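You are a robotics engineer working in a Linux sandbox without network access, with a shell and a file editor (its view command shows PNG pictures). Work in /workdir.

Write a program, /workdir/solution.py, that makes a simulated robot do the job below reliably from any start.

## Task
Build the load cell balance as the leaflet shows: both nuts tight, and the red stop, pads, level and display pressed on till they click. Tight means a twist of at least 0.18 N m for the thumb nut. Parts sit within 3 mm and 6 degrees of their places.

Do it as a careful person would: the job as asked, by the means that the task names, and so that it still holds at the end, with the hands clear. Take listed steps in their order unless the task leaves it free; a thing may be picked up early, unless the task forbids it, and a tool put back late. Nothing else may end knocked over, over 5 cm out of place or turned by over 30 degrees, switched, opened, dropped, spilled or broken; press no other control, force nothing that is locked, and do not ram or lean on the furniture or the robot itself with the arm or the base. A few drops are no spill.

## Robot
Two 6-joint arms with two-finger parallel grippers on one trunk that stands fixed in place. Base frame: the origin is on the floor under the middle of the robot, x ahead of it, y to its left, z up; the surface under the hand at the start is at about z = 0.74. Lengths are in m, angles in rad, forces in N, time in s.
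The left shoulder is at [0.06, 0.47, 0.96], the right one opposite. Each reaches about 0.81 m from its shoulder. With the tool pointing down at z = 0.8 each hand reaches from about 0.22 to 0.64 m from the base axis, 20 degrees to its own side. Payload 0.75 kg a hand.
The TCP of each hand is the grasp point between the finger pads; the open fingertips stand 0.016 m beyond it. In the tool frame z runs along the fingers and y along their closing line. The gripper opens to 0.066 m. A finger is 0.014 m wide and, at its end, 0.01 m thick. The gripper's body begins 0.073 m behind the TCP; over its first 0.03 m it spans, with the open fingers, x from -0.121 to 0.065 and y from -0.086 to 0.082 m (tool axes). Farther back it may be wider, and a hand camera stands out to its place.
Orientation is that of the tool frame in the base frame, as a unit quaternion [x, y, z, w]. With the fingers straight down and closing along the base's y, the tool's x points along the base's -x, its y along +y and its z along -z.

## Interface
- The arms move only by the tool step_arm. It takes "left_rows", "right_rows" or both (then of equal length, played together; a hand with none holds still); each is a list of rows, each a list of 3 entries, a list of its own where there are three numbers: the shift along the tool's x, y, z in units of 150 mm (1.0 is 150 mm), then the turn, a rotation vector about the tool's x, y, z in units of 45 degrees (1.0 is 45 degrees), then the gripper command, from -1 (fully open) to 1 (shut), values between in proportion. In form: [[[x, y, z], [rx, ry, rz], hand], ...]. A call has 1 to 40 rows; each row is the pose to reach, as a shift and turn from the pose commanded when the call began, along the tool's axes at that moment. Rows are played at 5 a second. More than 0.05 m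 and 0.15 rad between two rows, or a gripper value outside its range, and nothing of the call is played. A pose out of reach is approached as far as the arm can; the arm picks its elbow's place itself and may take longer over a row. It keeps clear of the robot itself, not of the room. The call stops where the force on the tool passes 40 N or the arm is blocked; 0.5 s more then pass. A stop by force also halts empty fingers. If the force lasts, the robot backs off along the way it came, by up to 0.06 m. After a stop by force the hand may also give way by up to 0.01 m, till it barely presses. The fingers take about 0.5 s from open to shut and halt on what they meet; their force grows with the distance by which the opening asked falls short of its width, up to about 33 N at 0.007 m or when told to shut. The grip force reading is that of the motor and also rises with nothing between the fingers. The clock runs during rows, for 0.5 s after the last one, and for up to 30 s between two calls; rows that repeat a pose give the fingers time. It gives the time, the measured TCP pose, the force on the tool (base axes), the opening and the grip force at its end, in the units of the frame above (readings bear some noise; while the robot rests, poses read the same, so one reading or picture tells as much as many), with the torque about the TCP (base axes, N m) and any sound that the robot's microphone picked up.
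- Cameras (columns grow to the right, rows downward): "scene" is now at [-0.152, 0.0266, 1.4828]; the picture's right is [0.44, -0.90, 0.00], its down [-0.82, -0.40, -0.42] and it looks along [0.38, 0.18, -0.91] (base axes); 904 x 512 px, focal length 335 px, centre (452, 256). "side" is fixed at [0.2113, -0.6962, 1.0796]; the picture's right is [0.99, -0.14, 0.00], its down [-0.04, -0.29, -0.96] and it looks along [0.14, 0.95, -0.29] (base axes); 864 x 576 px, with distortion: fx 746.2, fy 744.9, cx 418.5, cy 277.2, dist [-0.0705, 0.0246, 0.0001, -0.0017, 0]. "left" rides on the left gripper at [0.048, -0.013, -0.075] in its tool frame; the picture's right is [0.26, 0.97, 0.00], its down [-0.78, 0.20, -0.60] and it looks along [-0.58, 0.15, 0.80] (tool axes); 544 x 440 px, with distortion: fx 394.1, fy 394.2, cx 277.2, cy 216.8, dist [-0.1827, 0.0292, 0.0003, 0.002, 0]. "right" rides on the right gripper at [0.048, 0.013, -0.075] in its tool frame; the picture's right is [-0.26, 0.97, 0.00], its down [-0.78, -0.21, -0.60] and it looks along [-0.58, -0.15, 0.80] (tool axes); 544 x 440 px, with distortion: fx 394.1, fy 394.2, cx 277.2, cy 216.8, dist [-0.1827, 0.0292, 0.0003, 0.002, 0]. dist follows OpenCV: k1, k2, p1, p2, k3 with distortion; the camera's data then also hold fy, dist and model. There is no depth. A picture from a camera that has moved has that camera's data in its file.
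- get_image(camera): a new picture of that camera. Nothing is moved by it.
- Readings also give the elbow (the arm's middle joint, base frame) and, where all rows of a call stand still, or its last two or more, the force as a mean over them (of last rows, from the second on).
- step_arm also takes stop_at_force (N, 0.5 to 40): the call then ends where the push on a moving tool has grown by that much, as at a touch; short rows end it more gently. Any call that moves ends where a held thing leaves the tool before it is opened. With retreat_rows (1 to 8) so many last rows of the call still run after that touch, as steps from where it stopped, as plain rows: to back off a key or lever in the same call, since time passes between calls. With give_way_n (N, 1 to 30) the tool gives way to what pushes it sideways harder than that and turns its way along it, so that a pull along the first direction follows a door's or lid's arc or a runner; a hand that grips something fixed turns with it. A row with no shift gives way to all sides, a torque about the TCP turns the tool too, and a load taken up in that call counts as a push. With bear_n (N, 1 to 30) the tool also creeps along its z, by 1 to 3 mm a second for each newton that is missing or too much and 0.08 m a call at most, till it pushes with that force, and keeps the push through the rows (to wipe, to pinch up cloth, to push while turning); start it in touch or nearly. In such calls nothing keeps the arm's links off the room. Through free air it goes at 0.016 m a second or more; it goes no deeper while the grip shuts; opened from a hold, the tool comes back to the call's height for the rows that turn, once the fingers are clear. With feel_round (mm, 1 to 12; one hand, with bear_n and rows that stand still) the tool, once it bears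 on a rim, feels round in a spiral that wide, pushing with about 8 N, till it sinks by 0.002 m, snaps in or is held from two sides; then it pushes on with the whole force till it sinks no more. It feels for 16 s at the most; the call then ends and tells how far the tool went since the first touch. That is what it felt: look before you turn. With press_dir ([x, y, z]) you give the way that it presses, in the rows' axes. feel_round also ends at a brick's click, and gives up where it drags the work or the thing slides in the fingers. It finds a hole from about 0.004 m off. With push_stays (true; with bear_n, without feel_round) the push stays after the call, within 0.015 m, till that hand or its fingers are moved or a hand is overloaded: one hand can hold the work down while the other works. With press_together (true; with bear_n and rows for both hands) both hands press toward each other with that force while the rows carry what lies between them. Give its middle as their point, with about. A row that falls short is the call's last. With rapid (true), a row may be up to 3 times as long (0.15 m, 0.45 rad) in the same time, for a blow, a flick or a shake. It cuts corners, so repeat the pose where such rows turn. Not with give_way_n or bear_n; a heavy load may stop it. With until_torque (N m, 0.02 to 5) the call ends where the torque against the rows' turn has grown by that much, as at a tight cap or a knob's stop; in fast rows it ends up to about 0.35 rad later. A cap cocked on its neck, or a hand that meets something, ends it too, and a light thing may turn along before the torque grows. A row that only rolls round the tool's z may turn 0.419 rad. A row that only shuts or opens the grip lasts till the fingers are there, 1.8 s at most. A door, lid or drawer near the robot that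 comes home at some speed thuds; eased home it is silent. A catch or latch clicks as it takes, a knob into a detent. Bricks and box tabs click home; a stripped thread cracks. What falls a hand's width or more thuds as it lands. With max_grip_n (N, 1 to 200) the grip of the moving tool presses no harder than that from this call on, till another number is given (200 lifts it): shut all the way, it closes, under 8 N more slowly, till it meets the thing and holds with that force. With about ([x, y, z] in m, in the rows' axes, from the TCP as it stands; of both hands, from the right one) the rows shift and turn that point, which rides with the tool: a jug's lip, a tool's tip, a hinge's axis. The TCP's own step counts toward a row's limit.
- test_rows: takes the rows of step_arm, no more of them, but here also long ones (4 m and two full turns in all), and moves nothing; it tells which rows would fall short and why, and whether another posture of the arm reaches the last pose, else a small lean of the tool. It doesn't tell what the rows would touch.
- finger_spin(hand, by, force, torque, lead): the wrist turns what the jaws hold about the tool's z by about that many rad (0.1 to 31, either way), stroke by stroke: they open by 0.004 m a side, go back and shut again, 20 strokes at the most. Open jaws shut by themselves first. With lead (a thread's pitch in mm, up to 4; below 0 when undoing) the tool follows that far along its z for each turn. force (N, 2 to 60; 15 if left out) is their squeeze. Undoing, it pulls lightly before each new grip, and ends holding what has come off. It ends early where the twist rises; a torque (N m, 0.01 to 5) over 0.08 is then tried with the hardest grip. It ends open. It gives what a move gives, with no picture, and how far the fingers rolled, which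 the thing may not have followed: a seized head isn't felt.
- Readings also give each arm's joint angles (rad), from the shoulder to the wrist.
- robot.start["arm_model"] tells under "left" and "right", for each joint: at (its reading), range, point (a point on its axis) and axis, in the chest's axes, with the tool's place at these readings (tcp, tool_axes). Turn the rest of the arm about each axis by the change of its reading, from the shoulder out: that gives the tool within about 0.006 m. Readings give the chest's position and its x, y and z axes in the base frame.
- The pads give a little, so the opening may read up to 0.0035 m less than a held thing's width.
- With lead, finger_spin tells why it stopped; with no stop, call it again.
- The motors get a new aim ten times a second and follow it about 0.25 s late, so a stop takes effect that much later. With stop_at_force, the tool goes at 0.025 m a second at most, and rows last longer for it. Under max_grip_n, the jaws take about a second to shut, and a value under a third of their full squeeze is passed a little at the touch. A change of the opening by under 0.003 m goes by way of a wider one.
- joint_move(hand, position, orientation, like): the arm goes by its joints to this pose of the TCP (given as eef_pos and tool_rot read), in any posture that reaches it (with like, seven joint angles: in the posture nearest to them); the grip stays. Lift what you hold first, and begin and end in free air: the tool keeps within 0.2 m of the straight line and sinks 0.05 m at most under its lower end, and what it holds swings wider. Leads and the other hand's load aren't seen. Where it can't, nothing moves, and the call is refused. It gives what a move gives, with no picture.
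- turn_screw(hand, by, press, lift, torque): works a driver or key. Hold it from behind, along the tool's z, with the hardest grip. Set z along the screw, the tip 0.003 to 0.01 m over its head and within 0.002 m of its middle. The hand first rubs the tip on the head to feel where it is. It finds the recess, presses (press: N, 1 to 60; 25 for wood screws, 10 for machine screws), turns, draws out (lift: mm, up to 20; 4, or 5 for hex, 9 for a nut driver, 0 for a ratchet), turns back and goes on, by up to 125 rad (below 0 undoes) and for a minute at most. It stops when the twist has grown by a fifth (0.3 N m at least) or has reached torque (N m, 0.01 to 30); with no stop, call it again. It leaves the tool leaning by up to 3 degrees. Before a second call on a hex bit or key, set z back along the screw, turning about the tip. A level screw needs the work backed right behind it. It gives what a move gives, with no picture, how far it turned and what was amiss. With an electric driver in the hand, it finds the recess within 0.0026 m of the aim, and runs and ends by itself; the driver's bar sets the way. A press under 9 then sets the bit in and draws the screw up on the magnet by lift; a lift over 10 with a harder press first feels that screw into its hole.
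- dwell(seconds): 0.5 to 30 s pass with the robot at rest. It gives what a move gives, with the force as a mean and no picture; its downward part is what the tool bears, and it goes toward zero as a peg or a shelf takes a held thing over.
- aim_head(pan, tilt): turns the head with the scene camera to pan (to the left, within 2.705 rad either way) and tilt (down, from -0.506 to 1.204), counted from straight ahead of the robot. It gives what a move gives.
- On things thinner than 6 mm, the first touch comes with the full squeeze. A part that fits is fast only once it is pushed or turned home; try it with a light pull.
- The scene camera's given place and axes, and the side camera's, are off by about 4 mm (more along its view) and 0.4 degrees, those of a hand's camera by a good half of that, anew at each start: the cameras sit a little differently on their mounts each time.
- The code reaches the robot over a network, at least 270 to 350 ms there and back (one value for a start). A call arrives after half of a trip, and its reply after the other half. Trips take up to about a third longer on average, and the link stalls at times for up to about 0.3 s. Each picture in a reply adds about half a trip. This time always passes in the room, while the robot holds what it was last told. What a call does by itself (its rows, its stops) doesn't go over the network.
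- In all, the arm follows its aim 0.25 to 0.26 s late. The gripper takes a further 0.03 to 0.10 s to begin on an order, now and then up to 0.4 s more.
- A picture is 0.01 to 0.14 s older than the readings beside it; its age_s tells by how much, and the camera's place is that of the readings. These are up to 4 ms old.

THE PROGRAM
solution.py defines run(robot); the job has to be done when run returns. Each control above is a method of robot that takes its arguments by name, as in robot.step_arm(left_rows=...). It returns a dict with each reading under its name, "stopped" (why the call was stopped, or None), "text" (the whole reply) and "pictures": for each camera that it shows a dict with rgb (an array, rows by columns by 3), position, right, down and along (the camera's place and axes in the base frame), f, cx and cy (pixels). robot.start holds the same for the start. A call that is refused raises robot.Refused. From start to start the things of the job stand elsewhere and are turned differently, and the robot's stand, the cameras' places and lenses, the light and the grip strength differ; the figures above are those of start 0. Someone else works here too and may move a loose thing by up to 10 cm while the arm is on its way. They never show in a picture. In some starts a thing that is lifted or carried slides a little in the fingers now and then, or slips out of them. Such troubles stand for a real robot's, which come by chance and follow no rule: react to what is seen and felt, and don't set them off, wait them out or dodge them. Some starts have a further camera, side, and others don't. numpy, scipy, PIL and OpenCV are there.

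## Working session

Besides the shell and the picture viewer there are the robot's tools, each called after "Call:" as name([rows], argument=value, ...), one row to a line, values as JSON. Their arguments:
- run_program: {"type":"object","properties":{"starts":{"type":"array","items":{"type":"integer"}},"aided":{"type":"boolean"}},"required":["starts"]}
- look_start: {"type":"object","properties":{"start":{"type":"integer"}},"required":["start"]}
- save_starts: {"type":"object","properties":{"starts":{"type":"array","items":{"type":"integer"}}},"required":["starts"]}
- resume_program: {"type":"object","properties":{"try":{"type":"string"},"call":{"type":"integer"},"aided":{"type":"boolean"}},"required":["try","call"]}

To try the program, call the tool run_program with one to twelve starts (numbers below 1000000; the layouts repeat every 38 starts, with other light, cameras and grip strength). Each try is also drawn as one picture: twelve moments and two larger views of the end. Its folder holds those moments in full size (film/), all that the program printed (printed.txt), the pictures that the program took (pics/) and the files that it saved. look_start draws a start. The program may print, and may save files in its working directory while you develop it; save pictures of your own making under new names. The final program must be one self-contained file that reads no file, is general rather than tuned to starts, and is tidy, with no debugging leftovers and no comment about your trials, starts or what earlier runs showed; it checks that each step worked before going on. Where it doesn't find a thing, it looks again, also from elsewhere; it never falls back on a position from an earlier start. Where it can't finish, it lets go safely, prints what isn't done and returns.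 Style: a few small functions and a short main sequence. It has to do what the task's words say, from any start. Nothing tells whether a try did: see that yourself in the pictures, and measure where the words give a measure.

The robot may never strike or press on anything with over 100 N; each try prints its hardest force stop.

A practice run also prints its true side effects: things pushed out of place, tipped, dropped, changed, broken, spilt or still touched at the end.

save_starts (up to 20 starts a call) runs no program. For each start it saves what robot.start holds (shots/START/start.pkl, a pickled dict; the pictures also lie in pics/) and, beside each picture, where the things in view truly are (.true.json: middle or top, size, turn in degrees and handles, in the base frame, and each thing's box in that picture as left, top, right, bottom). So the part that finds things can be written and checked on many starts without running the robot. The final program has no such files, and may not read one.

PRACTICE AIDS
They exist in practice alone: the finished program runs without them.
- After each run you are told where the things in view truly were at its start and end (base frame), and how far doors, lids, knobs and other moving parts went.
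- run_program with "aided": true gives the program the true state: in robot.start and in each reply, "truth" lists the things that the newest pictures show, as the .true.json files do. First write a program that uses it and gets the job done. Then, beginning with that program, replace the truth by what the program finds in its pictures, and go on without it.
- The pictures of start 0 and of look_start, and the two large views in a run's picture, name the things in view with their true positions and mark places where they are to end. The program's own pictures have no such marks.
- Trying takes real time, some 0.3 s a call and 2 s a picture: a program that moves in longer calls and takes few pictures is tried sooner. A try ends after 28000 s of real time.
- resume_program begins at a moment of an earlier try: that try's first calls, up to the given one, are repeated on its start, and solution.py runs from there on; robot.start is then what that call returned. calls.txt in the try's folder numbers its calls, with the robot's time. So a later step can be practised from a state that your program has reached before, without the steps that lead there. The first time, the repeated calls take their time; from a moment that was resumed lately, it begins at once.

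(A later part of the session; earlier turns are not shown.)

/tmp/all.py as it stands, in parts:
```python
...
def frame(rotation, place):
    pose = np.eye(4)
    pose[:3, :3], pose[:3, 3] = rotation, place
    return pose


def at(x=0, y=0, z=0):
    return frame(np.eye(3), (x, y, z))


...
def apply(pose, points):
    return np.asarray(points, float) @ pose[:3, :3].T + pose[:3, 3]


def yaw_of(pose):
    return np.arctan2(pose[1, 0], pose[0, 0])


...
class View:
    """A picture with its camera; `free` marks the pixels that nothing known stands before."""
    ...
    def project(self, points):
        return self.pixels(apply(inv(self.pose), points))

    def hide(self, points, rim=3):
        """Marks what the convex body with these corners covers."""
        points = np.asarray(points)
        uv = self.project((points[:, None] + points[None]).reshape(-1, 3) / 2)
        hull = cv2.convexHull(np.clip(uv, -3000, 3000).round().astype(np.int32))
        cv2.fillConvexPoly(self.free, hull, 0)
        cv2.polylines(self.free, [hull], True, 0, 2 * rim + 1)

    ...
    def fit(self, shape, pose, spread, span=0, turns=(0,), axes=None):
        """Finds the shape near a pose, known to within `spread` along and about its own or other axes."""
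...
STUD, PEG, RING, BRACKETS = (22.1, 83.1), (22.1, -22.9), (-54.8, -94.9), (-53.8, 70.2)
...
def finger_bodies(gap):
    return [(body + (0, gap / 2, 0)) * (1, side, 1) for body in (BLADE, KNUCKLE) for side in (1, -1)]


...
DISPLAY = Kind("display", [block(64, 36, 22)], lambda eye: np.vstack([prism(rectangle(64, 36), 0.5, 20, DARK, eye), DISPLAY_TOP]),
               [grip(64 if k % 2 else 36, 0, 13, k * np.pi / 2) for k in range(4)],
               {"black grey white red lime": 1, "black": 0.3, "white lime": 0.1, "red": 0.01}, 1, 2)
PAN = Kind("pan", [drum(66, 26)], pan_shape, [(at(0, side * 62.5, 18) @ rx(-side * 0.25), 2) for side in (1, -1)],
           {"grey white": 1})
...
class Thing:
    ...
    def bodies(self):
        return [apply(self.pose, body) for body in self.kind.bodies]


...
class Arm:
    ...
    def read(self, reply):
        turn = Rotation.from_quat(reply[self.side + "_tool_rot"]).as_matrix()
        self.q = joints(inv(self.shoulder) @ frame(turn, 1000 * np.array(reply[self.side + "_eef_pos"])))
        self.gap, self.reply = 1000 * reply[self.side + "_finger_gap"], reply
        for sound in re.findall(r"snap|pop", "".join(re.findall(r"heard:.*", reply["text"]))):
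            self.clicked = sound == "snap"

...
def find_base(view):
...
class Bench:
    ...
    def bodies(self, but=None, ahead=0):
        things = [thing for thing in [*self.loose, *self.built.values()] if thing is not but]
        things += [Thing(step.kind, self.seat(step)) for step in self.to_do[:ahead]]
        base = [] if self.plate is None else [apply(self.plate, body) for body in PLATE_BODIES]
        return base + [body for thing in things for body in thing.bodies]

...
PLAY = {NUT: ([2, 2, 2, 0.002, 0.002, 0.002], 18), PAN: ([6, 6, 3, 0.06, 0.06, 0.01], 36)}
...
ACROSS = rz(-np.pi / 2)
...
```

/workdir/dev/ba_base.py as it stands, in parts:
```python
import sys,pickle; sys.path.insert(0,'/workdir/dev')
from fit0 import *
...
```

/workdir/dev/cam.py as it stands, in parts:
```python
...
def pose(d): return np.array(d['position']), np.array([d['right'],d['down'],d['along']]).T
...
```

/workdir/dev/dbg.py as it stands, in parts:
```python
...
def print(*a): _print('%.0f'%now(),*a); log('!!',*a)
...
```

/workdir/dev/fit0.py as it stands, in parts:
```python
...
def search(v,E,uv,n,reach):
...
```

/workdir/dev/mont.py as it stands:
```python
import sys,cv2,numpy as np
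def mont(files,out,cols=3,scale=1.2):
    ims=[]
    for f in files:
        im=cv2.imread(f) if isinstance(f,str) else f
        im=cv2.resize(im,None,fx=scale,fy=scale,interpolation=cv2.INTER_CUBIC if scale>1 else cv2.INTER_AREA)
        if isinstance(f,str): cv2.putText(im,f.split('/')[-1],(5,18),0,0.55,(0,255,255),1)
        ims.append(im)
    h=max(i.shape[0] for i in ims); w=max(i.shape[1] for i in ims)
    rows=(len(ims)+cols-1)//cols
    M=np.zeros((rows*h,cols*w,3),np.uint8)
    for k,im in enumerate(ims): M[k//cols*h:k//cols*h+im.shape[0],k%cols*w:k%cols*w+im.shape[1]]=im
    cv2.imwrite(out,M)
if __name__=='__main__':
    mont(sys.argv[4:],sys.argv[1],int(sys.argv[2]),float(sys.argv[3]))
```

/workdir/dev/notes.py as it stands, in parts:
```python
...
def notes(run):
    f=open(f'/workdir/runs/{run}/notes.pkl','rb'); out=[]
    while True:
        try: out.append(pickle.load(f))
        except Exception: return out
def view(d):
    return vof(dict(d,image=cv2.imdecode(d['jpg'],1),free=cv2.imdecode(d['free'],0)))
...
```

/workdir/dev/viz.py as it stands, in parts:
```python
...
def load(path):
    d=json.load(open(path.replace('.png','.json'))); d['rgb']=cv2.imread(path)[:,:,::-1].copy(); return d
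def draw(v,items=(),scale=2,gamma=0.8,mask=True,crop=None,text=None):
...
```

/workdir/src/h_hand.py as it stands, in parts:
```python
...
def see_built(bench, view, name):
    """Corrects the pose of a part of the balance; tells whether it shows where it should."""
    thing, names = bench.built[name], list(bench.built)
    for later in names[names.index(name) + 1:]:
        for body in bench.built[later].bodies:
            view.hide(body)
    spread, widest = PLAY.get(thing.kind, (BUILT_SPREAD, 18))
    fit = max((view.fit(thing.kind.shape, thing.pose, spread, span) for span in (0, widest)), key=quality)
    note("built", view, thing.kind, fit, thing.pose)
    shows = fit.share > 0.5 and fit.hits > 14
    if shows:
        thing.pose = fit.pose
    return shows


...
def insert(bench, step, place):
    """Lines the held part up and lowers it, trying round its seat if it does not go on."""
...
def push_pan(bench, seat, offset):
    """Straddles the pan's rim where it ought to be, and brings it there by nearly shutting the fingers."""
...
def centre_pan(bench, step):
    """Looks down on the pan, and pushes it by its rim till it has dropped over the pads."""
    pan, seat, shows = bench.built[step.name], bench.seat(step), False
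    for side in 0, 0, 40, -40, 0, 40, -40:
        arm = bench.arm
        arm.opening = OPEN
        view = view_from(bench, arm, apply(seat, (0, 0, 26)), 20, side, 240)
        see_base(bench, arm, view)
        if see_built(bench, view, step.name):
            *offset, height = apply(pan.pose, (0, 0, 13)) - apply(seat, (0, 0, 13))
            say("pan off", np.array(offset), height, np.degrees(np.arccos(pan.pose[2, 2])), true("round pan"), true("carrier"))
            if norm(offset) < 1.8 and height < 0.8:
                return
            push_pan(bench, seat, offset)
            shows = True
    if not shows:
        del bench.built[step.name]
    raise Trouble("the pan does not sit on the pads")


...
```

View /tmp/n.png

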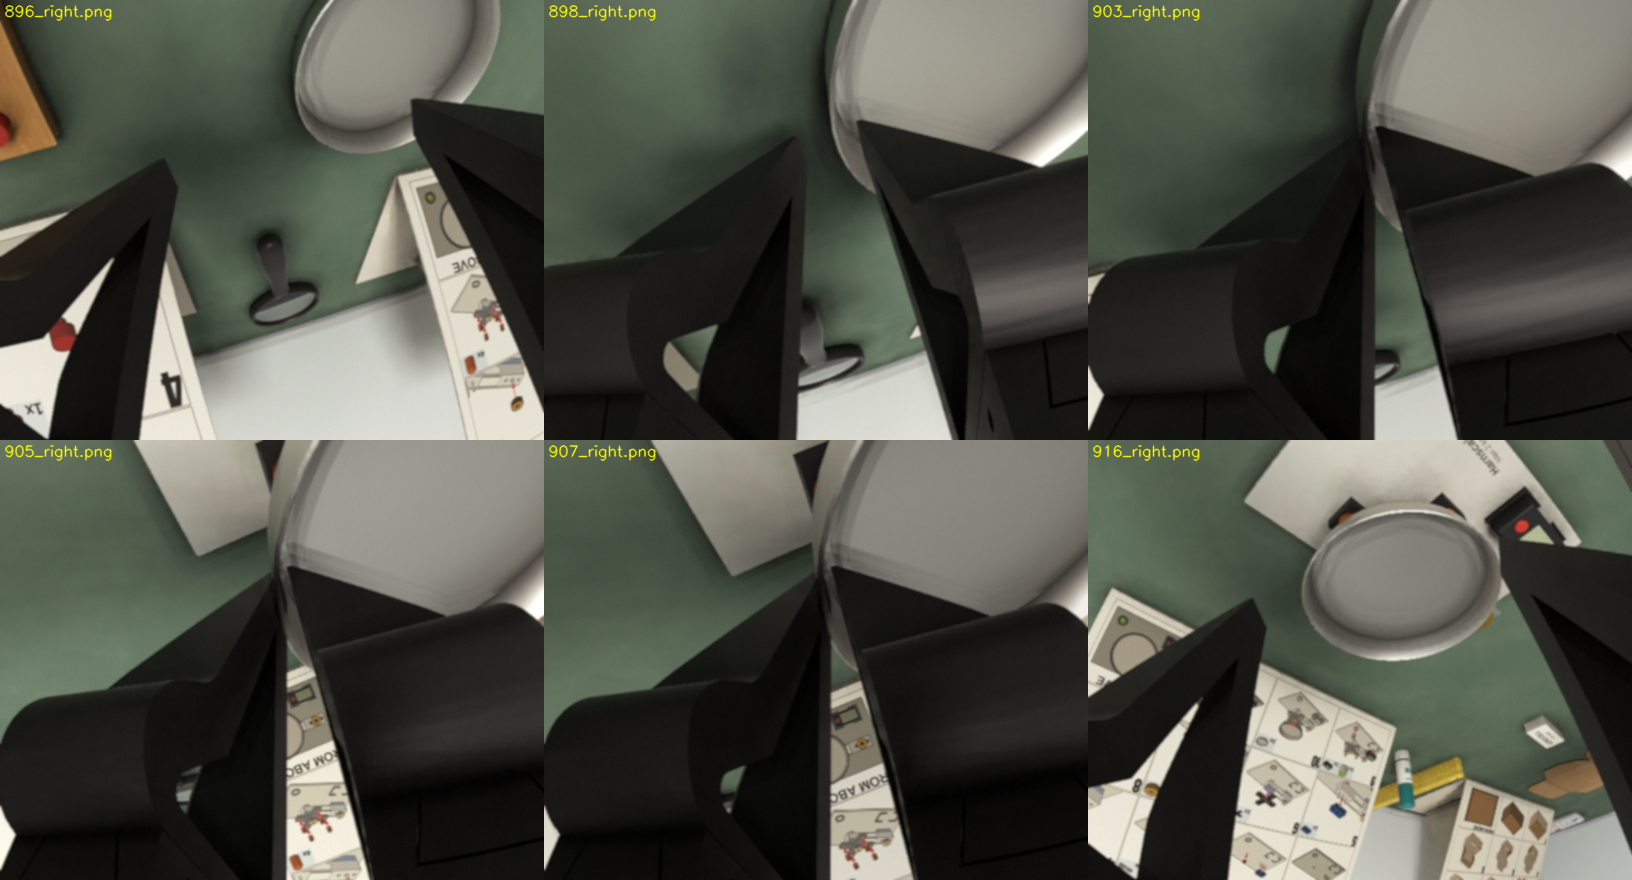

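```bash
cd /workdir; cat > dev/pan4.py <<'E'
from notes import *
import glob,os,re
np.set_printoptions(precision=1,suppress=True,linewidth=200)
R=[]
for d in sorted(glob.glob('/workdir/runs/03[1-5]*')+glob.glob('/workdir/runs/028*')):
    if not os.path.exists(d+'/log.txt'): continue
    L=open(d+'/log.txt').read().split('\n')
    if not any('pan off' in l for l in L): continue
    N=notes(os.path.basename(d))
    for i,l in enumerate(L):
        if 'pan off' in l:
            k=int(re.search(r'\[(\d+)\]',L[i-1]).group(1)); n=N[k]; p=N[k-1]
            x=[float(s) for s in re.findall(r'-?\d+\.?\d*',l)]
            if len(x)<12: continue
            est=np.array(x[:2]); tr=np.array(x[4:6])-x[8:10]
            way=n['fit'][:3,3]-n['pose'][:3,3]; w=way[:2]/norm(way[:2]); M=np.array([w,[-w[1],w[0]]])
            R.append(dict(run=os.path.basename(d),k=k,n=n,p=p,est=est,tr=tr,z=x[6],h=x[2],tilt=x[3],M=M,way=way))
            print(os.path.basename(d),k,'slant %.0f'%np.degrees(np.arctan2(norm(way[:2]),-way[2])),'err',M@(est-tr),'est',M@est,'h',x[2],'t',x[3],'z',x[6],'%.2f %d'%(n['share'],n['hits']),p['tag'],'%.2f %d'%(p['share'],p['hits']))
pickle.dump(R,open('/tmp/pan4.pkl','wb'))
for sel in (lambda r:r['z']==835),(lambda r:r['z']>835):
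    E=np.array([r['M']@(r['est']-r['tr']) for r in R if sel(r)]); print(len(E),E.mean(0),E.std(0))
    E=np.array([(r['est']-r['tr']) for r in R if sel(r)]); print(len(E),E.mean(0),E.std(0))
E
time dev/py dev/pan4.py
```

```text
028_start78 186 slant 28 err [ 0.7 -0.4] est [-2.2 -1.7] h 1.91 t 0.93 z 837.0 0.83 157 plate True 1.00 67
028_start78 189 slant 28 err [ 0.1 -0.5] est [ 0.1 -0.5] h -0.18 t 1.27 z 835.0 0.82 149 plate True 1.00 66
028_start80 196 slant 19 err [ 0.8 -0.1] est [5.1 5.4] h 1.6 t 4.49 z 837.0 0.81 142 plate True 0.97 63
028_start80 199 slant 18 err [ 1.  -0.4] est [ 1.  -0.4] h -0.77 t 1.61 z 835.0 0.82 150 plate True 0.98 64
028_start81 267 slant 23 err [-0.3  0.4] est [1.1 1.8] h -0.39 t 1.49 z 835.0 0.77 138 plate True 1.00 64
028_start81 270 slant 22 err [0.8 0.5] est [ 0.1 -0.2] h -0.53 t 1.44 z 835.0 0.83 156 plate True 1.00 59
028_start82 308 slant 18 err [ 0.8 -1.8] est [8.7 5.9] h 1.43 t 4.94 z 837.0 0.78 141 plate True 0.97 67
028_start82 311 slant 16 err [ 0.3 -1.2] est [-0.5 -0.6] h -1.77 t 1.7 z 835.0 0.82 150 plate True 0.97 67
028_start83 203 slant 28 err [ 1.  -0.1] est [-1.1 -0.7] h -0.78 t 1.42 z 835.0 0.84 154 plate True 1.00 45
028_start85 180 slant 27 err [ 0.5 -0.2] est [0.8 2.6] h -0.32 t 1.42 z 835.0 0.83 158 plate True 0.98 59
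028_start85 183 slant 27 err [-0.3 -0.4] est [-1.  -1.1] h -0.44 t 1.31 z 835.0 0.84 162 plate True 1.00 59
028_start87 184 slant 30 err [ 0.3 -0.1] est [4.4 5.8] h 1.72 t 4.51 z 837.0 0.83 136 plate True 0.97 60
028_start87 187 slant 28 err [0.4 0.3] est [ 1.7 -1.2] h -0.69 t 1.47 z 835.0 0.82 150 plate True 0.96 52
028_start87 190 slant 31 err [ 0.6 -0.3] est [-0.4  0. ] h -1.28 t 1.07 z 835.0 0.84 147 plate True 1.00 52
028_start91 318 slant 15 err [ 1.5 -0.4] est [-1.3 -0.8] h -1.69 t 1.93 z 835.0 0.74 129 plate True 1.00 65
028_start92 314 slant 17 err [2.1 0.1] est [8.2 5.5] h 1.26 t 4.8 z 837.0 0.78 146 plate True 0.98 59
028_start92 317 slant 15 err [ 2.1 -0.3] est [ 0.1 -1.3] h -0.67 t 2.05 z 835.0 0.83 138 plate True 0.97 58
028_start93 208 slant 27 err [ 0.3 -0.5] est [-1.8  0.3] h -0.87 t 1.31 z 835.0 0.83 157 plate True 0.97 65
028_start93 211 slant 29 err [-0.1 -1.1] est [ 0.6 -0.4] h -0.9 t 1.22 z 835.0 0.85 153 plate True 1.00 64
028_start94 211 slant 41 err [1.3 0.1] est [-1.5  0.5] h -1.09 t 0.82 z 835.0 0.89 149 plate True 1.00 55
031_start100 206 slant 17 err [0.9 0.4] est [-3.1 -1.5] h 0.78 t 2.38 z 837.0 0.70 127 plate True 1.00 69
031_start100 209 slant 17 err [ 0.2 -0. ] est [0.8 0.7] h -1.17 t 1.68 z 835.0 0.76 139 plate True 1.00 68
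031_start101 198 slant 29 err [ 1.1 -1. ] est [7.  7.6] h 1.82 t 4.5 z 837.0 0.88 146 plate True 0.98 50
031_start101 201 slant 28 err [ 0.3 -0.2] est [ 1.7 -0.3] h 0.01 t 1.46 z 835.0 0.86 157 plate True 0.96 44
031_start104 212 slant 30 err [ 1.1 -0.7] est [4.7 6.1] h 1.64 t 4.5 z 837.0 0.84 143 plate True 0.97 59
031_start104 215 slant 29 err [ 0.2 -1.1] est [ 0.9 -1.8] h 0.03 t 1.4 z 835.0 0.85 153 plate True 0.96 54
031_start104 218 slant 32 err [ 1.4 -0.4] est [-0.1  1.2] h -0.67 t 1.17 z 835.0 0.80 141 plate True 1.00 52
031_start105 208 slant 25 err [0.  0.3] est [2.5 2. ] h 1.21 t 3.14 z 836.0 0.78 146 plate True 1.00 56
031_start105 211 slant 25 err [0.5 0.5] est [-0.3 -0. ] h 0.11 t 1.48 z 835.0 0.79 142 plate True 1.00 48
031_start106 200 slant 37 err [ 0.6 -0.3] est [2.4 6.7] h 1.47 t 4.93 z 837.0 0.89 139 plate True 0.99 67
031_start106 203 slant 37 err [ 0.7 -0.2] est [ 0.7 -0.2] h -1.15 t 1.29 z 835.0 0.90 151 plate True 0.89 59
031_start109 196 slant 30 err [ 0.1 -0.4] est [1.2 4.4] h 1.06 t 3.98 z 837.0 0.86 145 plate True 1.00 66
031_start109 199 slant 29 err [ 0.5 -0.3] est [ 0.5 -0.3] h -1.1 t 1.26 z 835.0 0.86 154 plate True 1.00 50
031_start95 184 slant 34 err [ 1.1 -0.2] est [2.4 8.9] h 1.1 t 5.16 z 837.0 0.81 127 plate True 0.92 47
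031_start95 187 slant 34 err [ 0.  -0.5] est [0.8 0.1] h -0.93 t 1.34 z 835.0 0.85 144 plate True 0.94 48
031_start96 190 slant 28 err [ 1.  -0.7] est [-2.9  3.9] h 2.36 t 2.83 z 838.0 0.83 156 plate True 1.00 53
031_start96 193 slant 28 err [ 0.7 -0.6] est [-0.   0.2] h 0.23 t 1.38 z 835.0 0.85 154 plate True 1.00 51
031_start99 193 slant 30 err [ 0.6 -0.1] est [ 0.5 -3. ] h -1.36 t 1.03 z 835.0 0.84 152 plate True 0.98 58
031_start99 196 slant 14 err [-0.1 -0.3] est [-0.9 -0.8] h -1.55 t 1.62 z 835.0 0.68 111 plate True 0.95 54
032_start102 225 slant 30 err [ 0.7 -1. ] est [3.4 1.9] h 0.98 t 3.13 z 837.0 0.90 142 plate True 1.00 62
032_start102 228 slant 29 err [1.3 0.1] est [-0.1  0. ] h -0.51 t 1.32 z 835.0 0.86 144 plate True 1.00 66
032_start103 192 slant 16 err [0.6 0.6] est [ 5.3 -4.6] h 1.24 t 2.49 z 838.0 0.69 123 plate True 0.90 46
032_start103 195 slant 14 err [ 0.4 -0.1] est [-1.8 -0.2] h -1.35 t 1.2 z 835.0 0.67 112 plate True 0.98 53
032_start103 198 slant 22 err [-0.3  0.9] est [-0.1 -1.1] h -1.73 t 1.05 z 835.0 0.66 126 plate True 1.00 30
032_start111 197 slant 23 err [ 0.7 -0.5] est [-1.4 -1.3] h -0.64 t 1.08 z 835.0 0.78 145 plate True 0.99 66
032_start111 200 slant 22 err [ 1.1 -0.1] est [-1.1 -0.8] h -0.41 t 1.32 z 835.0 0.85 159 plate True 1.00 62
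032_start112 193 slant 28 err [0.8 0.5] est [1.6 1.2] h -0.12 t 1.4 z 835.0 0.87 159 plate True 1.00 66
032_start112 196 slant 28 err [0.3 0.4] est [0.3 0.4] h 0.3 t 1.33 z 835.0 0.84 152 plate True 0.98 45
032_start113 209 slant 16 err [0.8 0.2] est [7.5 5. ] h 1.47 t 4.97 z 837.0 0.75 134 plate True 0.99 66
032_start113 212 slant 14 err [1.7 0.6] est [-0.2 -0.5] h -0.5 t 1.89 z 835.0 0.83 133 plate True 0.97 64
032_start136 250 slant 27 err [ 0.2 -0.4] est [-0.4 -1.1] h -0.84 t 1.25 z 835.0 0.83 153 plate True 1.00 74
032_start145 206 slant 16 err [0.7 0.9] est [1.3 1.7] h -0.65 t 1.72 z 835.0 0.85 155 plate True 1.00 69
032_start145 209 slant 16 err [0.6 1. ] est [-0.7 -0.5] h -1.06 t 1.37 z 835.0 0.81 147 plate True 1.00 67
032_start77 196 slant 25 err [ 0.4 -0.1] est [4.  4.8] h 1.59 t 4.5 z 837.0 0.79 136 plate True 1.00 68
032_start77 199 slant 23 err [ 0.4 -0.7] est [-0.3 -0. ] h -0.35 t 1.57 z 835.0 0.82 147 plate True 0.97 60
032_start79 215 slant 17 err [-0.2 -0.3] est [1.8 0.7] h -1.88 t 1.4 z 835.0 0.84 157 plate True 1.00 71
032_start79 218 slant 16 err [-0.1 -0.5] est [-0.1 -0.5] h -1.55 t 1.51 z 835.0 0.80 143 plate True 1.00 70
032_start86 204 slant 15 err [ 0.5 -0.6] est [1.7 1. ] h -1.17 t 1.36 z 835.0 0.79 129 plate True 1.00 64
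032_start86 207 slant 14 err [ 0.  -0.2] est [ 0.  -0.2] h -1.14 t 1.11 z 835.0 0.79 130 plate True 1.00 59
032_start97 231 slant 24 err [0.8 0.1] est [6.7 5.5] h 1.39 t 4.65 z 837.0 0.77 130 plate True 0.97 71
032_start97 234 slant 23 err [ 1.  -0.2] est [ 0.4 -0.9] h -0.71 t 1.78 z 835.0 0.80 138 plate True 0.99 69
033_start102 256 slant 29 err [ 0.9 -0.2] est [5.8 4.8] h 1.73 t 4.23 z 837.0 0.88 140 plate True 1.00 70
033_start102 259 slant 28 err [0.4 0.2] est [ 0.5 -1.2] h -0.85 t 1.21 z 835.0 0.85 149 plate True 0.98 61
033_start110 212 slant 32 err [ 1.2 -0.5] est [3.6 9.1] h 0.72 t 5.04 z 837.0 0.78 134 plate True 1.00 48
033_start110 215 slant 31 err [ 0.3 -0.7] est [-1.1 -0.4] h -1.38 t 1.02 z 835.0 0.89 156 plate True 0.96 47
033_start111 218 slant 22 err [ 0.7 -0.2] est [-1.4 -0.9] h -0.81 t 1.28 z 835.0 0.85 159 plate True 0.99 70
033_start114 200 slant 33 err [ 0.5 -0. ] est [-0.6 -2. ] h -0.82 t 0.86 z 835.0 0.91 157 plate True 0.98 53
033_start114 203 slant 32 err [ 0.3 -0.2] est [-0.5 -0.8] h -0.46 t 1.15 z 835.0 0.90 157 plate True 1.00 49
033_start127 204 slant 39 err [ 0.6 -1.1] est [ 1.2 -1.9] h -1.51 t 0.83 z 835.0 0.87 148 plate True 0.92 66
033_start127 207 slant 14 err [ 0.2 -0. ] est [-0.7 -0.5] h -1.74 t 2.0 z 835.0 0.76 119 plate True 1.00 54
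033_start128 212 slant 18 err [0.7 0.1] est [4.3 0.6] h 1.01 t 3.79 z 837.0 0.79 150 plate True 1.00 64
033_start128 215 slant 17 err [0.6 0.1] est [-0.2 -0.6] h -0.78 t 1.47 z 835.0 0.79 150 plate True 1.00 60
033_start135 302 slant 25 err [ 1.4 -0.5] est [7.2 6.4] h 1.41 t 4.36 z 837.0 0.78 132 plate True 0.99 85
033_start135 305 slant 24 err [ 0.7 -0.2] est [-2.3  0.8] h -0.58 t 1.79 z 835.0 0.80 138 plate True 0.98 81
033_start140 229 slant 29 err [ 0.6 -0.8] est [4.1 7. ] h 2.42 t 4.65 z 837.0 0.80 135 plate True 0.90 62
033_start140 232 slant 28 err [ 1.2 -0. ] est [ 2.7 -1.4] h -1.16 t 1.15 z 835.0 0.85 155 plate True 0.96 53
033_start140 235 slant 30 err [ 1.2 -0. ] est [ 1.2 -0. ] h -1.33 t 0.89 z 835.0 0.79 142 plate True 1.00 43
033_start144 218 slant 38 err [1.1 0.2] est [6.3 5. ] h 0.5 t 3.04 z 837.0 0.83 133 plate True 0.88 53
033_start144 221 slant 36 err [0.1 0.3] est [-2.1 -0.4] h -1.03 t 1.03 z 835.0 0.89 151 plate True 0.94 58
033_start144 224 slant 38 err [1.  0.6] est [ 0.5 -0.3] h -1.28 t 0.76 z 835.0 0.80 134 plate True 0.98 59
033_start145 211 slant 16 err [ 1.3 -0.4] est [2.6 1.2] h -0.8 t 1.76 z 835.0 0.83 153 plate True 0.98 60
033_start145 214 slant 16 err [ 0.8 -0.2] est [0.1 0.4] h -1.12 t 1.69 z 835.0 0.84 149 plate True 1.00 61
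035_start115 205 slant 23 err [ 1.5 -0.5] est [4.4 5.1] h 1.49 t 4.57 z 837.0 0.83 146 plate True 1.00 64
035_start115 208 slant 23 err [ 0.9 -0.6] est [0.2 0.1] h -1.23 t 1.32 z 835.0 0.84 151 plate True 1.00 62
035_start117 214 slant 17 err [-0.6  0.2] est [2.2 0.6] h -0.94 t 1.75 z 835.0 0.83 159 plate True 1.00 71
035_start117 217 slant 17 err [ 0.2 -0.3] est [0.9 0.5] h -1.46 t 1.59 z 835.0 0.81 149 plate True 1.00 69
035_start119 230 slant 23 err [0.5 0.2] est [0.5 1.6] h -0.75 t 1.1 z 835.0 0.83 146 plate True 0.98 62
035_start122 200 slant 26 err [0.9 0.1] est [ 1.4 -2. ] h -0.62 t 1.47 z 835.0 0.81 151 plate True 1.00 56
035_start122 203 slant 26 err [1.1 0.1] est [ 0.4 -0.5] h -1.04 t 1.2 z 835.0 0.84 151 plate True 1.00 55
035_start123 200 slant 29 err [ 0.7 -0.1] est [ 1.3 -2.2] h -1.22 t 1.01 z 835.0 0.83 153 plate True 1.00 50
035_start123 203 slant 27 err [ 0.8 -0.7] est [0.2 0. ] h -0.99 t 1.25 z 835.0 0.81 153 plate True 0.98 48
035_start125 213 slant 29 err [ 0.2 -0. ] est [-0.3  2.1] h -0.63 t 1.29 z 835.0 0.83 149 plate True 0.91 61
035_start125 216 slant 29 err [ 0.2 -0.5] est [ 0.2 -0.5] h -0.92 t 1.37 z 835.0 0.83 150 plate True 0.98 58
035_start129 219 slant 18 err [0.9 0.2] est [7.7 5. ] h 1.59 t 4.79 z 837.0 0.80 142 plate True 0.95 63
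035_start129 222 slant 16 err [1.1 0.1] est [1.1 0.1] h -0.75 t 1.95 z 835.0 0.82 147 plate True 0.98 63
035_start131 199 slant 30 err [ 0.8 -0.4] est [-1.3  0.5] h -0.28 t 1.26 z 835.0 0.88 154 plate True 1.00 63
035_start133 218 slant 32 err [ 0.1 -0.1] est [2.1 8.2] h 2.02 t 5.27 z 837.0 0.83 137 plate True 1.00 51
035_start133 221 slant 31 err [ 0.6 -0.5] est [-0.   0.4] h -0.49 t 1.22 z 835.0 0.90 158 plate True 1.00 47
035_start135 231 slant 26 err [ 1.3 -0.3] est [6.4 5.9] h 1.57 t 4.76 z 837.0 0.82 136 plate True 1.00 80
035_start135 234 slant 25 err [ 0.5 -0. ] est [-0.1 -0.8] h -0.44 t 1.84 z 835.0 0.77 134 plate True 0.97 76
035_start98 238 slant 27 err [0.8 0.4] est [-0.3 -2.6] h -0.3 t 1.45 z 837.0 0.81 154 plate True 0.91 64
035_start98 241 slant 26 err [ 1.  -0.4] est [-0.5 -0.5] h -1.3 t 1.38 z 835.0 0.83 152 plate True 0.96 66
73 [ 0.6 -0.2] [0.5 0.4]
73 [0.6 0.3] [0.5 0.5]
29 [ 0.8 -0.2] [0.4 0.5]
29 [0.8 0.4] [0.5 0.4]
real	0m12.973s
user	0m2.294s
sys	0m5.321s
```

```bash
cd /workdir; cat > dev/pan5.py <<'E'
from viz import *
import glob,sys
run=sys.argv[1]
P=sorted(glob.glob(f'/workdir/runs/{run}/pics/*.png'),key=lambda p:int(p.split('/')[-1].split('_')[0]))
sc=[p for p in P if 'scene' in p]
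plate=find_base(View(load(sc[1] if len(sc)>1 else sc[0]))); print(plate[:3,3],np.degrees(yaw_of(plate)))
v=View(load(P[-1])); side=P[-1].split('_')[-1][:-4]
mount=frame(np.c_[[.26*(1 if side=='left' else -1),.97,0],[-.78,.2*(1 if side=='left' else -1),-.6],[-.58,.15*(1 if side=='left' else -1),.8]],[48,-13 if side=='left' else 13,-75]); mount[:3,:3]=Rotation.from_matrix(mount[:3,:3]).as_matrix()
for b in finger_bodies(66): v.hide(apply(v.pose@inv(mount),b))
free=v.free.copy()
f=v.fit(plate_shape,plate,[25]*3+[0.1]*3,60,(-0.06,0,0.06)); print(f.share,f.hits)
v.pose=plate@inv(f.pose)@v.pose
seat=plate@at(*STUD,11.6)@ACROSS@at(53)@at(53,0,34.3)@at(z=22)
v.hide(apply(seat,PAN.bodies[0])); v.hide(apply(plate@at(*BRACKETS)@ACROSS,DISPLAY.bodies[0]))
f=v.fit(plate_shape,plate,[3,3,1.5,.005,.005,.02]); print(f.share,f.hits)
v.pose=plate@inv(f.pose)@v.pose; v.free=free
ims=[]
for start in (0,0),(3,3),(-3,-3):
  for span in 0,36:
    g=v.fit(pan_shape,at(*start)@seat,PLAY[PAN][0],span); print(start,span,'%.2f'%g.share,g.hits,apply(g.pose,(0,0,13))-apply(seat,(0,0,13)),np.degrees(np.arccos(g.pose[2,2])))
    if span==0: ims.append(draw(v,[(pan_shape,g.pose),(plate_shape,plate)],scale=3,crop=(v.project(apply(seat,(0,0,13))),250)))
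cv2.imwrite('/tmp/n.png',np.hstack(ims[:2]))
E
dev/py dev/pan5.py 038_start203
```

```text
[414.021 129.399 754.   ] -0.12424422093299668
0.5888888888888889 106
0.8833333333333333 53
(0, 0) 0 0.71 112 [ 0.022 -0.376  1.361] 0.1802984259075388
(0, 0) 36 0.71 112 [ 0.023 -0.366  1.36 ] 0.1751574140386257
(3, 3) 0 0.84 130 [ 3.435  2.655 -0.511] 2.2938427337815677
(3, 3) 36 0.87 135 [ 2.572  1.481 -0.194] 1.5556728158835165
(-3, -3) 0 0.76 119 [-3.147 -2.649  3.96 ] 1.4910907708168035
(-3, -3) 36 0.71 112 [-0.091 -0.431  1.503] 0.25344177079489993
```

View /tmp/n.png

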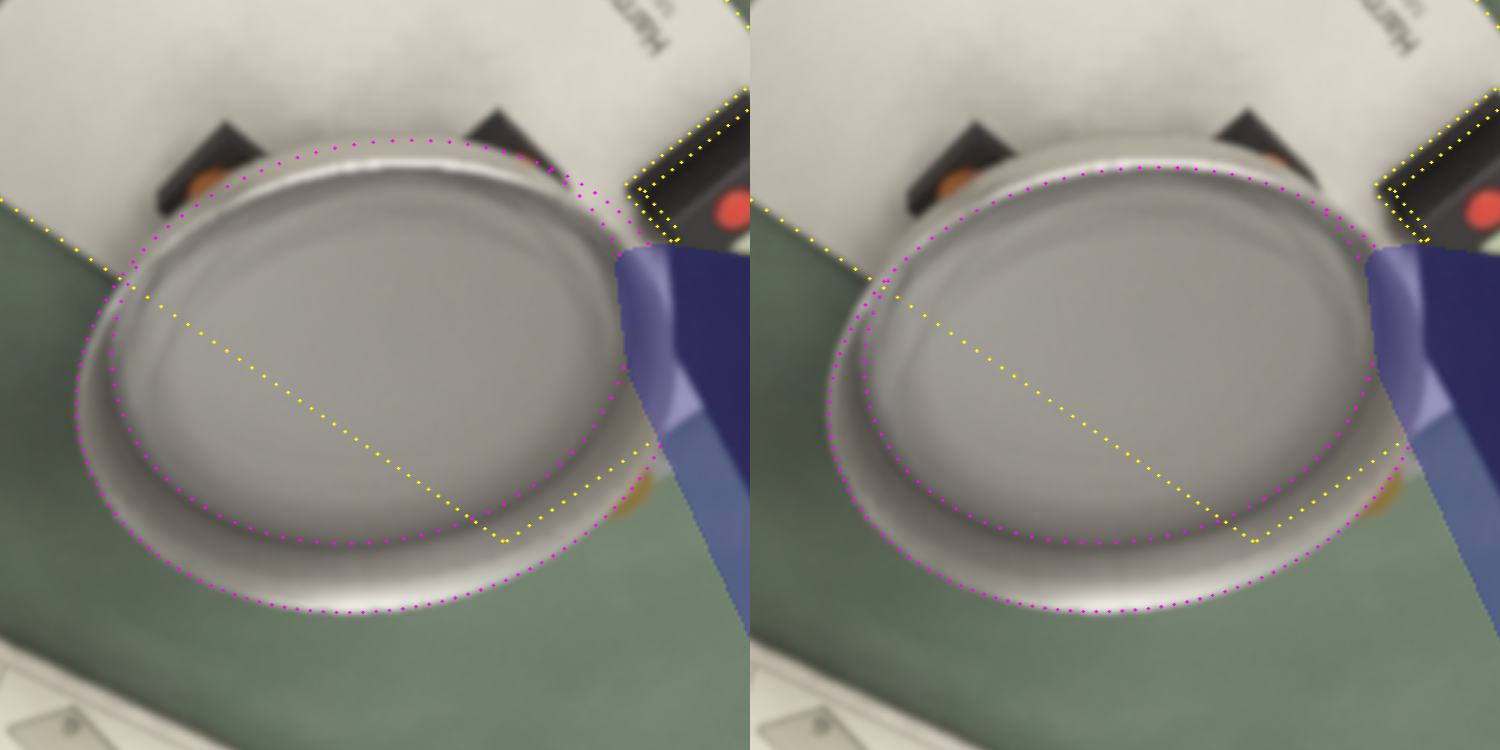

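```bash
cd /workdir; cat > dev/pan6.py <<'E'
from notes import *
import time
from multiprocessing import Pool
np.set_printoptions(precision=1,suppress=True,linewidth=200)
R=pickle.load(open('/tmp/pan4.pkl','rb'))
def one(r):
    n=r['n']; v=view(n); c0=apply(n['fit'],(0,0,13)); seat=c0-np.r_[r['est'],r['h']]
    out=[]
    for shifts in [(0,0)],list(itertools.product((-4,0,4),repeat=2)):
        t=time.process_time()
        f=max((v.fit(pan_shape,at(*s)@n['prior'],PLAY[PAN][0],span) for s in shifts for span in (0,36)),key=quality)
        o=apply(f.pose,(0,0,13))-seat
        out.append([*(r['M']@(o[:2]-r['tr'])),o[2],np.degrees(np.arccos(f.pose[2,2])),f.share,f.hits,time.process_time()-t,norm(o[:2])])
    return out
O=np.array(Pool(8).map(one,R))
for r,o in zip(R,O):
    if abs(o[0,:3]-o[1,:3]).max()>0.5: print(r['run'],r['k'],r['z'],'true',r['M']@r['tr'],o[0][:6],o[1][:6])
s=np.array([r['z']==835 for r in R])
for k in 0,1:
    print(k,'seated',O[s,k].mean(0).round(2),O[s,k].std(0).round(2),O[s,k].max(0)); print(k,'riding',O[~s,k].mean(0),O[~s,k].std(0),O[~s,k].min(0))
E
time dev/py dev/pan6.py; nproc
```

```text
033_start110 212 837.0 true [2.4 9.6] [  1.3  -0.7   0.5   4.7   0.8 129. ] [  2.1  -1.2  -1.1   3.7   0.8 132. ]
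033_start144 218 837.0 true [5.2 4.7] [  1.3   0.2   0.9   3.5   0.9 138. ] [  0.6   0.5   1.7   4.    0.9 144. ]
033_start144 224 835.0 true [-0.4 -0.9] [  1.2   0.6  -1.5   0.6   0.8 135. ] [  0.4   0.3  -0.5   0.9   0.8 139. ]
0 seated [  0.6  -0.1  -0.9   1.3   0.8 146.7   0.1   1.3] [ 0.5  0.5  0.5  0.3  0.1 10.3  0.   0.8] [  2.1   1.    0.3   2.1   0.9 160.    0.2   3.1]
0 riding [  0.9  -0.3   1.4   4.    0.8 139.3   0.1   7.1] [0.5 0.5 0.5 1.1 0.  8.2 0.  2.4] [  0.   -1.8  -0.1   1.    0.7 126.    0.1   2.6]
1 seated [  0.6  -0.1  -0.9   1.3   0.8 147.8   0.8   1.3] [ 0.5  0.4  0.5  0.3  0.1 10.   0.   0.8] [  2.1   1.    0.3   2.1   0.9 161.    0.9   3.1]
1 riding [  0.9  -0.3   1.3   4.    0.8 140.9   0.8   7.1] [0.5 0.6 0.7 1.1 0.  7.6 0.  2.4] [ -0.   -1.8  -1.1   0.9   0.7 127.    0.7   2.6]
2
real	0m49.784s
user	1m26.001s
sys	0m10.067s
```

```bash
cd /workdir; python3 - <<'E'
s=open('dev/pan5.py').read()
s=s[:s.index('ims=[]')]+'''
for shifts in [(0,0)],list(itertools.product((-4,0,4),repeat=2)):
    g=max((v.fit(pan_shape,at(*s)@seat,PLAY[PAN][0],span) for s in shifts for span in (0,36)),key=quality)
    print(run,len(shifts),'%.2f'%g.share,g.hits,(apply(g.pose,(0,0,13))-apply(seat,(0,0,13))).round(1),'%.1f'%np.degrees(np.arccos(g.pose[2,2])),'plate %.2f %d'%(f.share,f.hits))
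'''
s=s.replace("; print(plate[:3,3],np.degrees(yaw_of(plate)))","").replace("; print(f.share,f.hits)","")
open('dev/pan7.py','w').write(s)
E
for s in $(seq 200 211); do dev/py dev/pan7.py 038_start$s 2>&1 | tail -2; done
```

```text
038_start200 1 0.81 131 [-0.5  0.6 -1.6] 1.1 plate 0.96 64
038_start200 9 0.82 132 [-0.5  0.6 -1.6] 1.1 plate 0.96 64
038_start201 1 0.82 153 [-2.  -1.  -0.1] 1.2 plate 0.87 53
038_start201 9 0.82 153 [-2.  -1.  -0.1] 1.2 plate 0.87 53
038_start202 1 0.85 145 [-0.6  0.3 -0.6] 1.0 plate 0.91 53
038_start202 9 0.85 146 [-0.6  0.3 -0.6] 1.0 plate 0.91 53
038_start203 1 0.71 112 [ 0.  -0.4  1.4] 0.2 plate 0.88 53
038_start203 9 0.88 136 [ 3.2  2.2 -0.1] 2.6 plate 0.88 53
038_start204 1 0.82 148 [-1.5 -1.1 -0.7] 1.4 plate 0.89 57
038_start204 9 0.82 148 [-1.5 -1.1 -0.6] 1.4 plate 0.89 57
038_start205 1 0.78 135 [-1.6  1.5 -0.9] 1.6 plate 0.94 66
038_start205 9 0.78 135 [-1.6  1.5 -0.9] 1.6 plate 0.94 66
038_start206 1 0.82 144 [ 0.5 -1.  -0.8] 1.6 plate 0.97 69
038_start206 9 0.82 144 [ 0.5 -1.  -0.8] 1.6 plate 0.97 69
038_start207 1 0.81 150 [-0.9  1.2 -0.5] 1.2 plate 0.90 57
038_start207 9 0.81 151 [-0.9  1.2 -0.5] 1.2 plate 0.90 57
038_start208 1 0.72 121 [ 1.5  1.5 -0.4] 3.7 plate 0.92 49
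038_start208 9 0.73 122 [ 1.5  1.5 -0.4] 3.7 plate 0.92 49
038_start209 1 0.89 153 [ 2.1  2.1 -0.7] 2.7 plate 0.98 48
038_start209 9 0.89 153 [ 2.1  2.1 -0.5] 2.8 plate 0.98 48
038_start210 1 0.84 154 [ 1.2  0.5 -0.5] 1.1 plate 0.85 57
038_start210 9 0.84 154 [ 1.1  0.5 -0.4] 1.1 plate 0.85 57
038_start211 1 0.84 143 [-0.6  0.4 -0.2] 1.4 plate 0.98 81
038_start211 9 0.85 145 [-0.6  0.4 -0.3] 1.4 plate 0.98 81
```

```bash
cd /workdir; cat > /tmp/e.py <<'E'
import sys; sys.path.insert(0,'/workdir/dev')
p='/workdir/src/h_hand.py'; s=open(p).read()
def sub(a,b):
    global s
    assert s.count(a)==1,a
    s=s.replace(a,b)
sub('''    fit = max((view.fit(thing.kind.shape, thing.pose, spread, span) for span in (0, widest)), key=quality)
''','''    shifts = itertools.product((-4, 0, 4) if thing.kind is PAN else (0,), repeat=2)   # the pan's edges lie close together
    fit = max((view.fit(thing.kind.shape, at(*shift) @ thing.pose, spread, span) for shift in shifts for span in (0, widest)),
              key=quality)
''')
sub('''    """Looks down on the pan, and pushes it by its rim till it has dropped over the pads."""
    pan, seat, shows = bench.built[step.name], bench.seat(step), False
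    for side in 0, 0, 40, -40, 0, 40, -40:
''','''    """Pushes the pan by its rim till two pictures in a row show that it has dropped over the pads."""
    pan, seat, shows, seated = bench.built[step.name], bench.seat(step), False, 0
    for side in (0, 30, 0, -30) * 3:
''')
sub('''            if norm(offset) < 1.8 and height < 0.8:
                return
            push_pan(bench, seat, offset)
            shows = True
''','''            shows, seated = True, seated + 1 if norm(offset) < 1.8 and height < 0.8 else 0
            if seated == 2:
                return
            if not seated:
                push_pan(bench, seat, offset)
''')
open(p,'w').write(s)
E
python3 /tmp/e.py; dev/build.sh final; diff dev/final_038.py solution.py; python3 -m pyflakes solution.py 2>&1 | head; sed -n 1,75p solution.py
```

```text
1558 solution.py
1173c1173,1175
<     fit = max((view.fit(thing.kind.shape, thing.pose, spread, span) for span in (0, widest)), key=quality)
---
>     shifts = itertools.product((-4, 0, 4) if thing.kind is PAN else (0,), repeat=2)   # the pan's edges lie close together
>     fit = max((view.fit(thing.kind.shape, at(*shift) @ thing.pose, spread, span) for shift in shifts for span in (0, widest)),
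>               key=quality)
1361,1363c1363,1365
<     """Looks down on the pan, and pushes it by its rim till it has dropped over the pads."""
<     pan, seat, shows = bench.built[step.name], bench.seat(step), False
<     for side in 0, 0, 40, -40, 0, 40, -40:
---
>     """Pushes the pan by its rim till two pictures in a row show that it has dropped over the pads."""
>     pan, seat, shows, seated = bench.built[step.name], bench.seat(step), False, 0
>     for side in (0, 30, 0, -30) * 3:
1370c1372,1373
<             if norm(offset) < 1.8 and height < 0.8:
---
>             shows, seated = True, seated + 1 if norm(offset) < 1.8 and height < 0.8 else 0
>             if seated == 2:
1372,1373c1375,1376
<             push_pan(bench, seat, offset)
<             shows = True
---
>             if not seated:
>                 push_pan(bench, seat, offset)
python3.13: No module named pyflakes
"""Builds the load cell balance.  Lengths are in mm; a pose is a 4 x 4 matrix."""
import itertools
import re
from collections import Counter
from dataclasses import dataclass, replace
from functools import cached_property, lru_cache

import cv2
import numpy as np
from numpy.linalg import inv, norm
from scipy.spatial.transform import Rotation

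TABLE = 740.0


class Trouble(Exception):
    """A step did not work."""


class Blocked(Trouble):
    """A move was stopped by what the hand met."""


# ---------------------------------------------------------------- poses

def frame(rotation, place):
    pose = np.eye(4)
    pose[:3, :3], pose[:3, 3] = rotation, place
    return pose


def at(x=0, y=0, z=0):
    return frame(np.eye(3), (x, y, z))


def nudge(shift_and_turn):
    v = np.asarray(shift_and_turn, float)
    return frame(cv2.Rodrigues(v[3:])[0], v[:3])


def twist(pose):
    return np.concatenate([pose[:3, 3], Rotation.from_matrix(pose[:3, :3]).as_rotvec()])


def rx(angle):
    return nudge([0, 0, 0, angle, 0, 0])


def ry(angle):
    c, s = np.cos(angle), np.sin(angle)
    return np.array([[c, 0, s, 0], [0, 1, 0, 0], [-s, 0, c, 0], [0, 0, 0, 1]])


def rz(angle):
    c, s = np.cos(angle), np.sin(angle)
    return np.array([[c, -s, 0, 0], [s, c, 0, 0], [0, 0, 1, 0], [0, 0, 0, 1]])


def apply(pose, points):
    return np.asarray(points, float) @ pose[:3, :3].T + pose[:3, 3]


def yaw_of(pose):
    return np.arctan2(pose[1, 0], pose[0, 0])


def lifted(tool, height):
    """The tool raised square to its closing line, so that open fingers slide off what lies between them."""
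    return at(*height * ((0, 0, 1) - tool[2, 1] * tool[:3, 1])) @ tool


def between(a, b, share):
    """The pose a share of the way along the straight line from a to b."""
    return a @ nudge(share * twist(inv(a) @ b))
```

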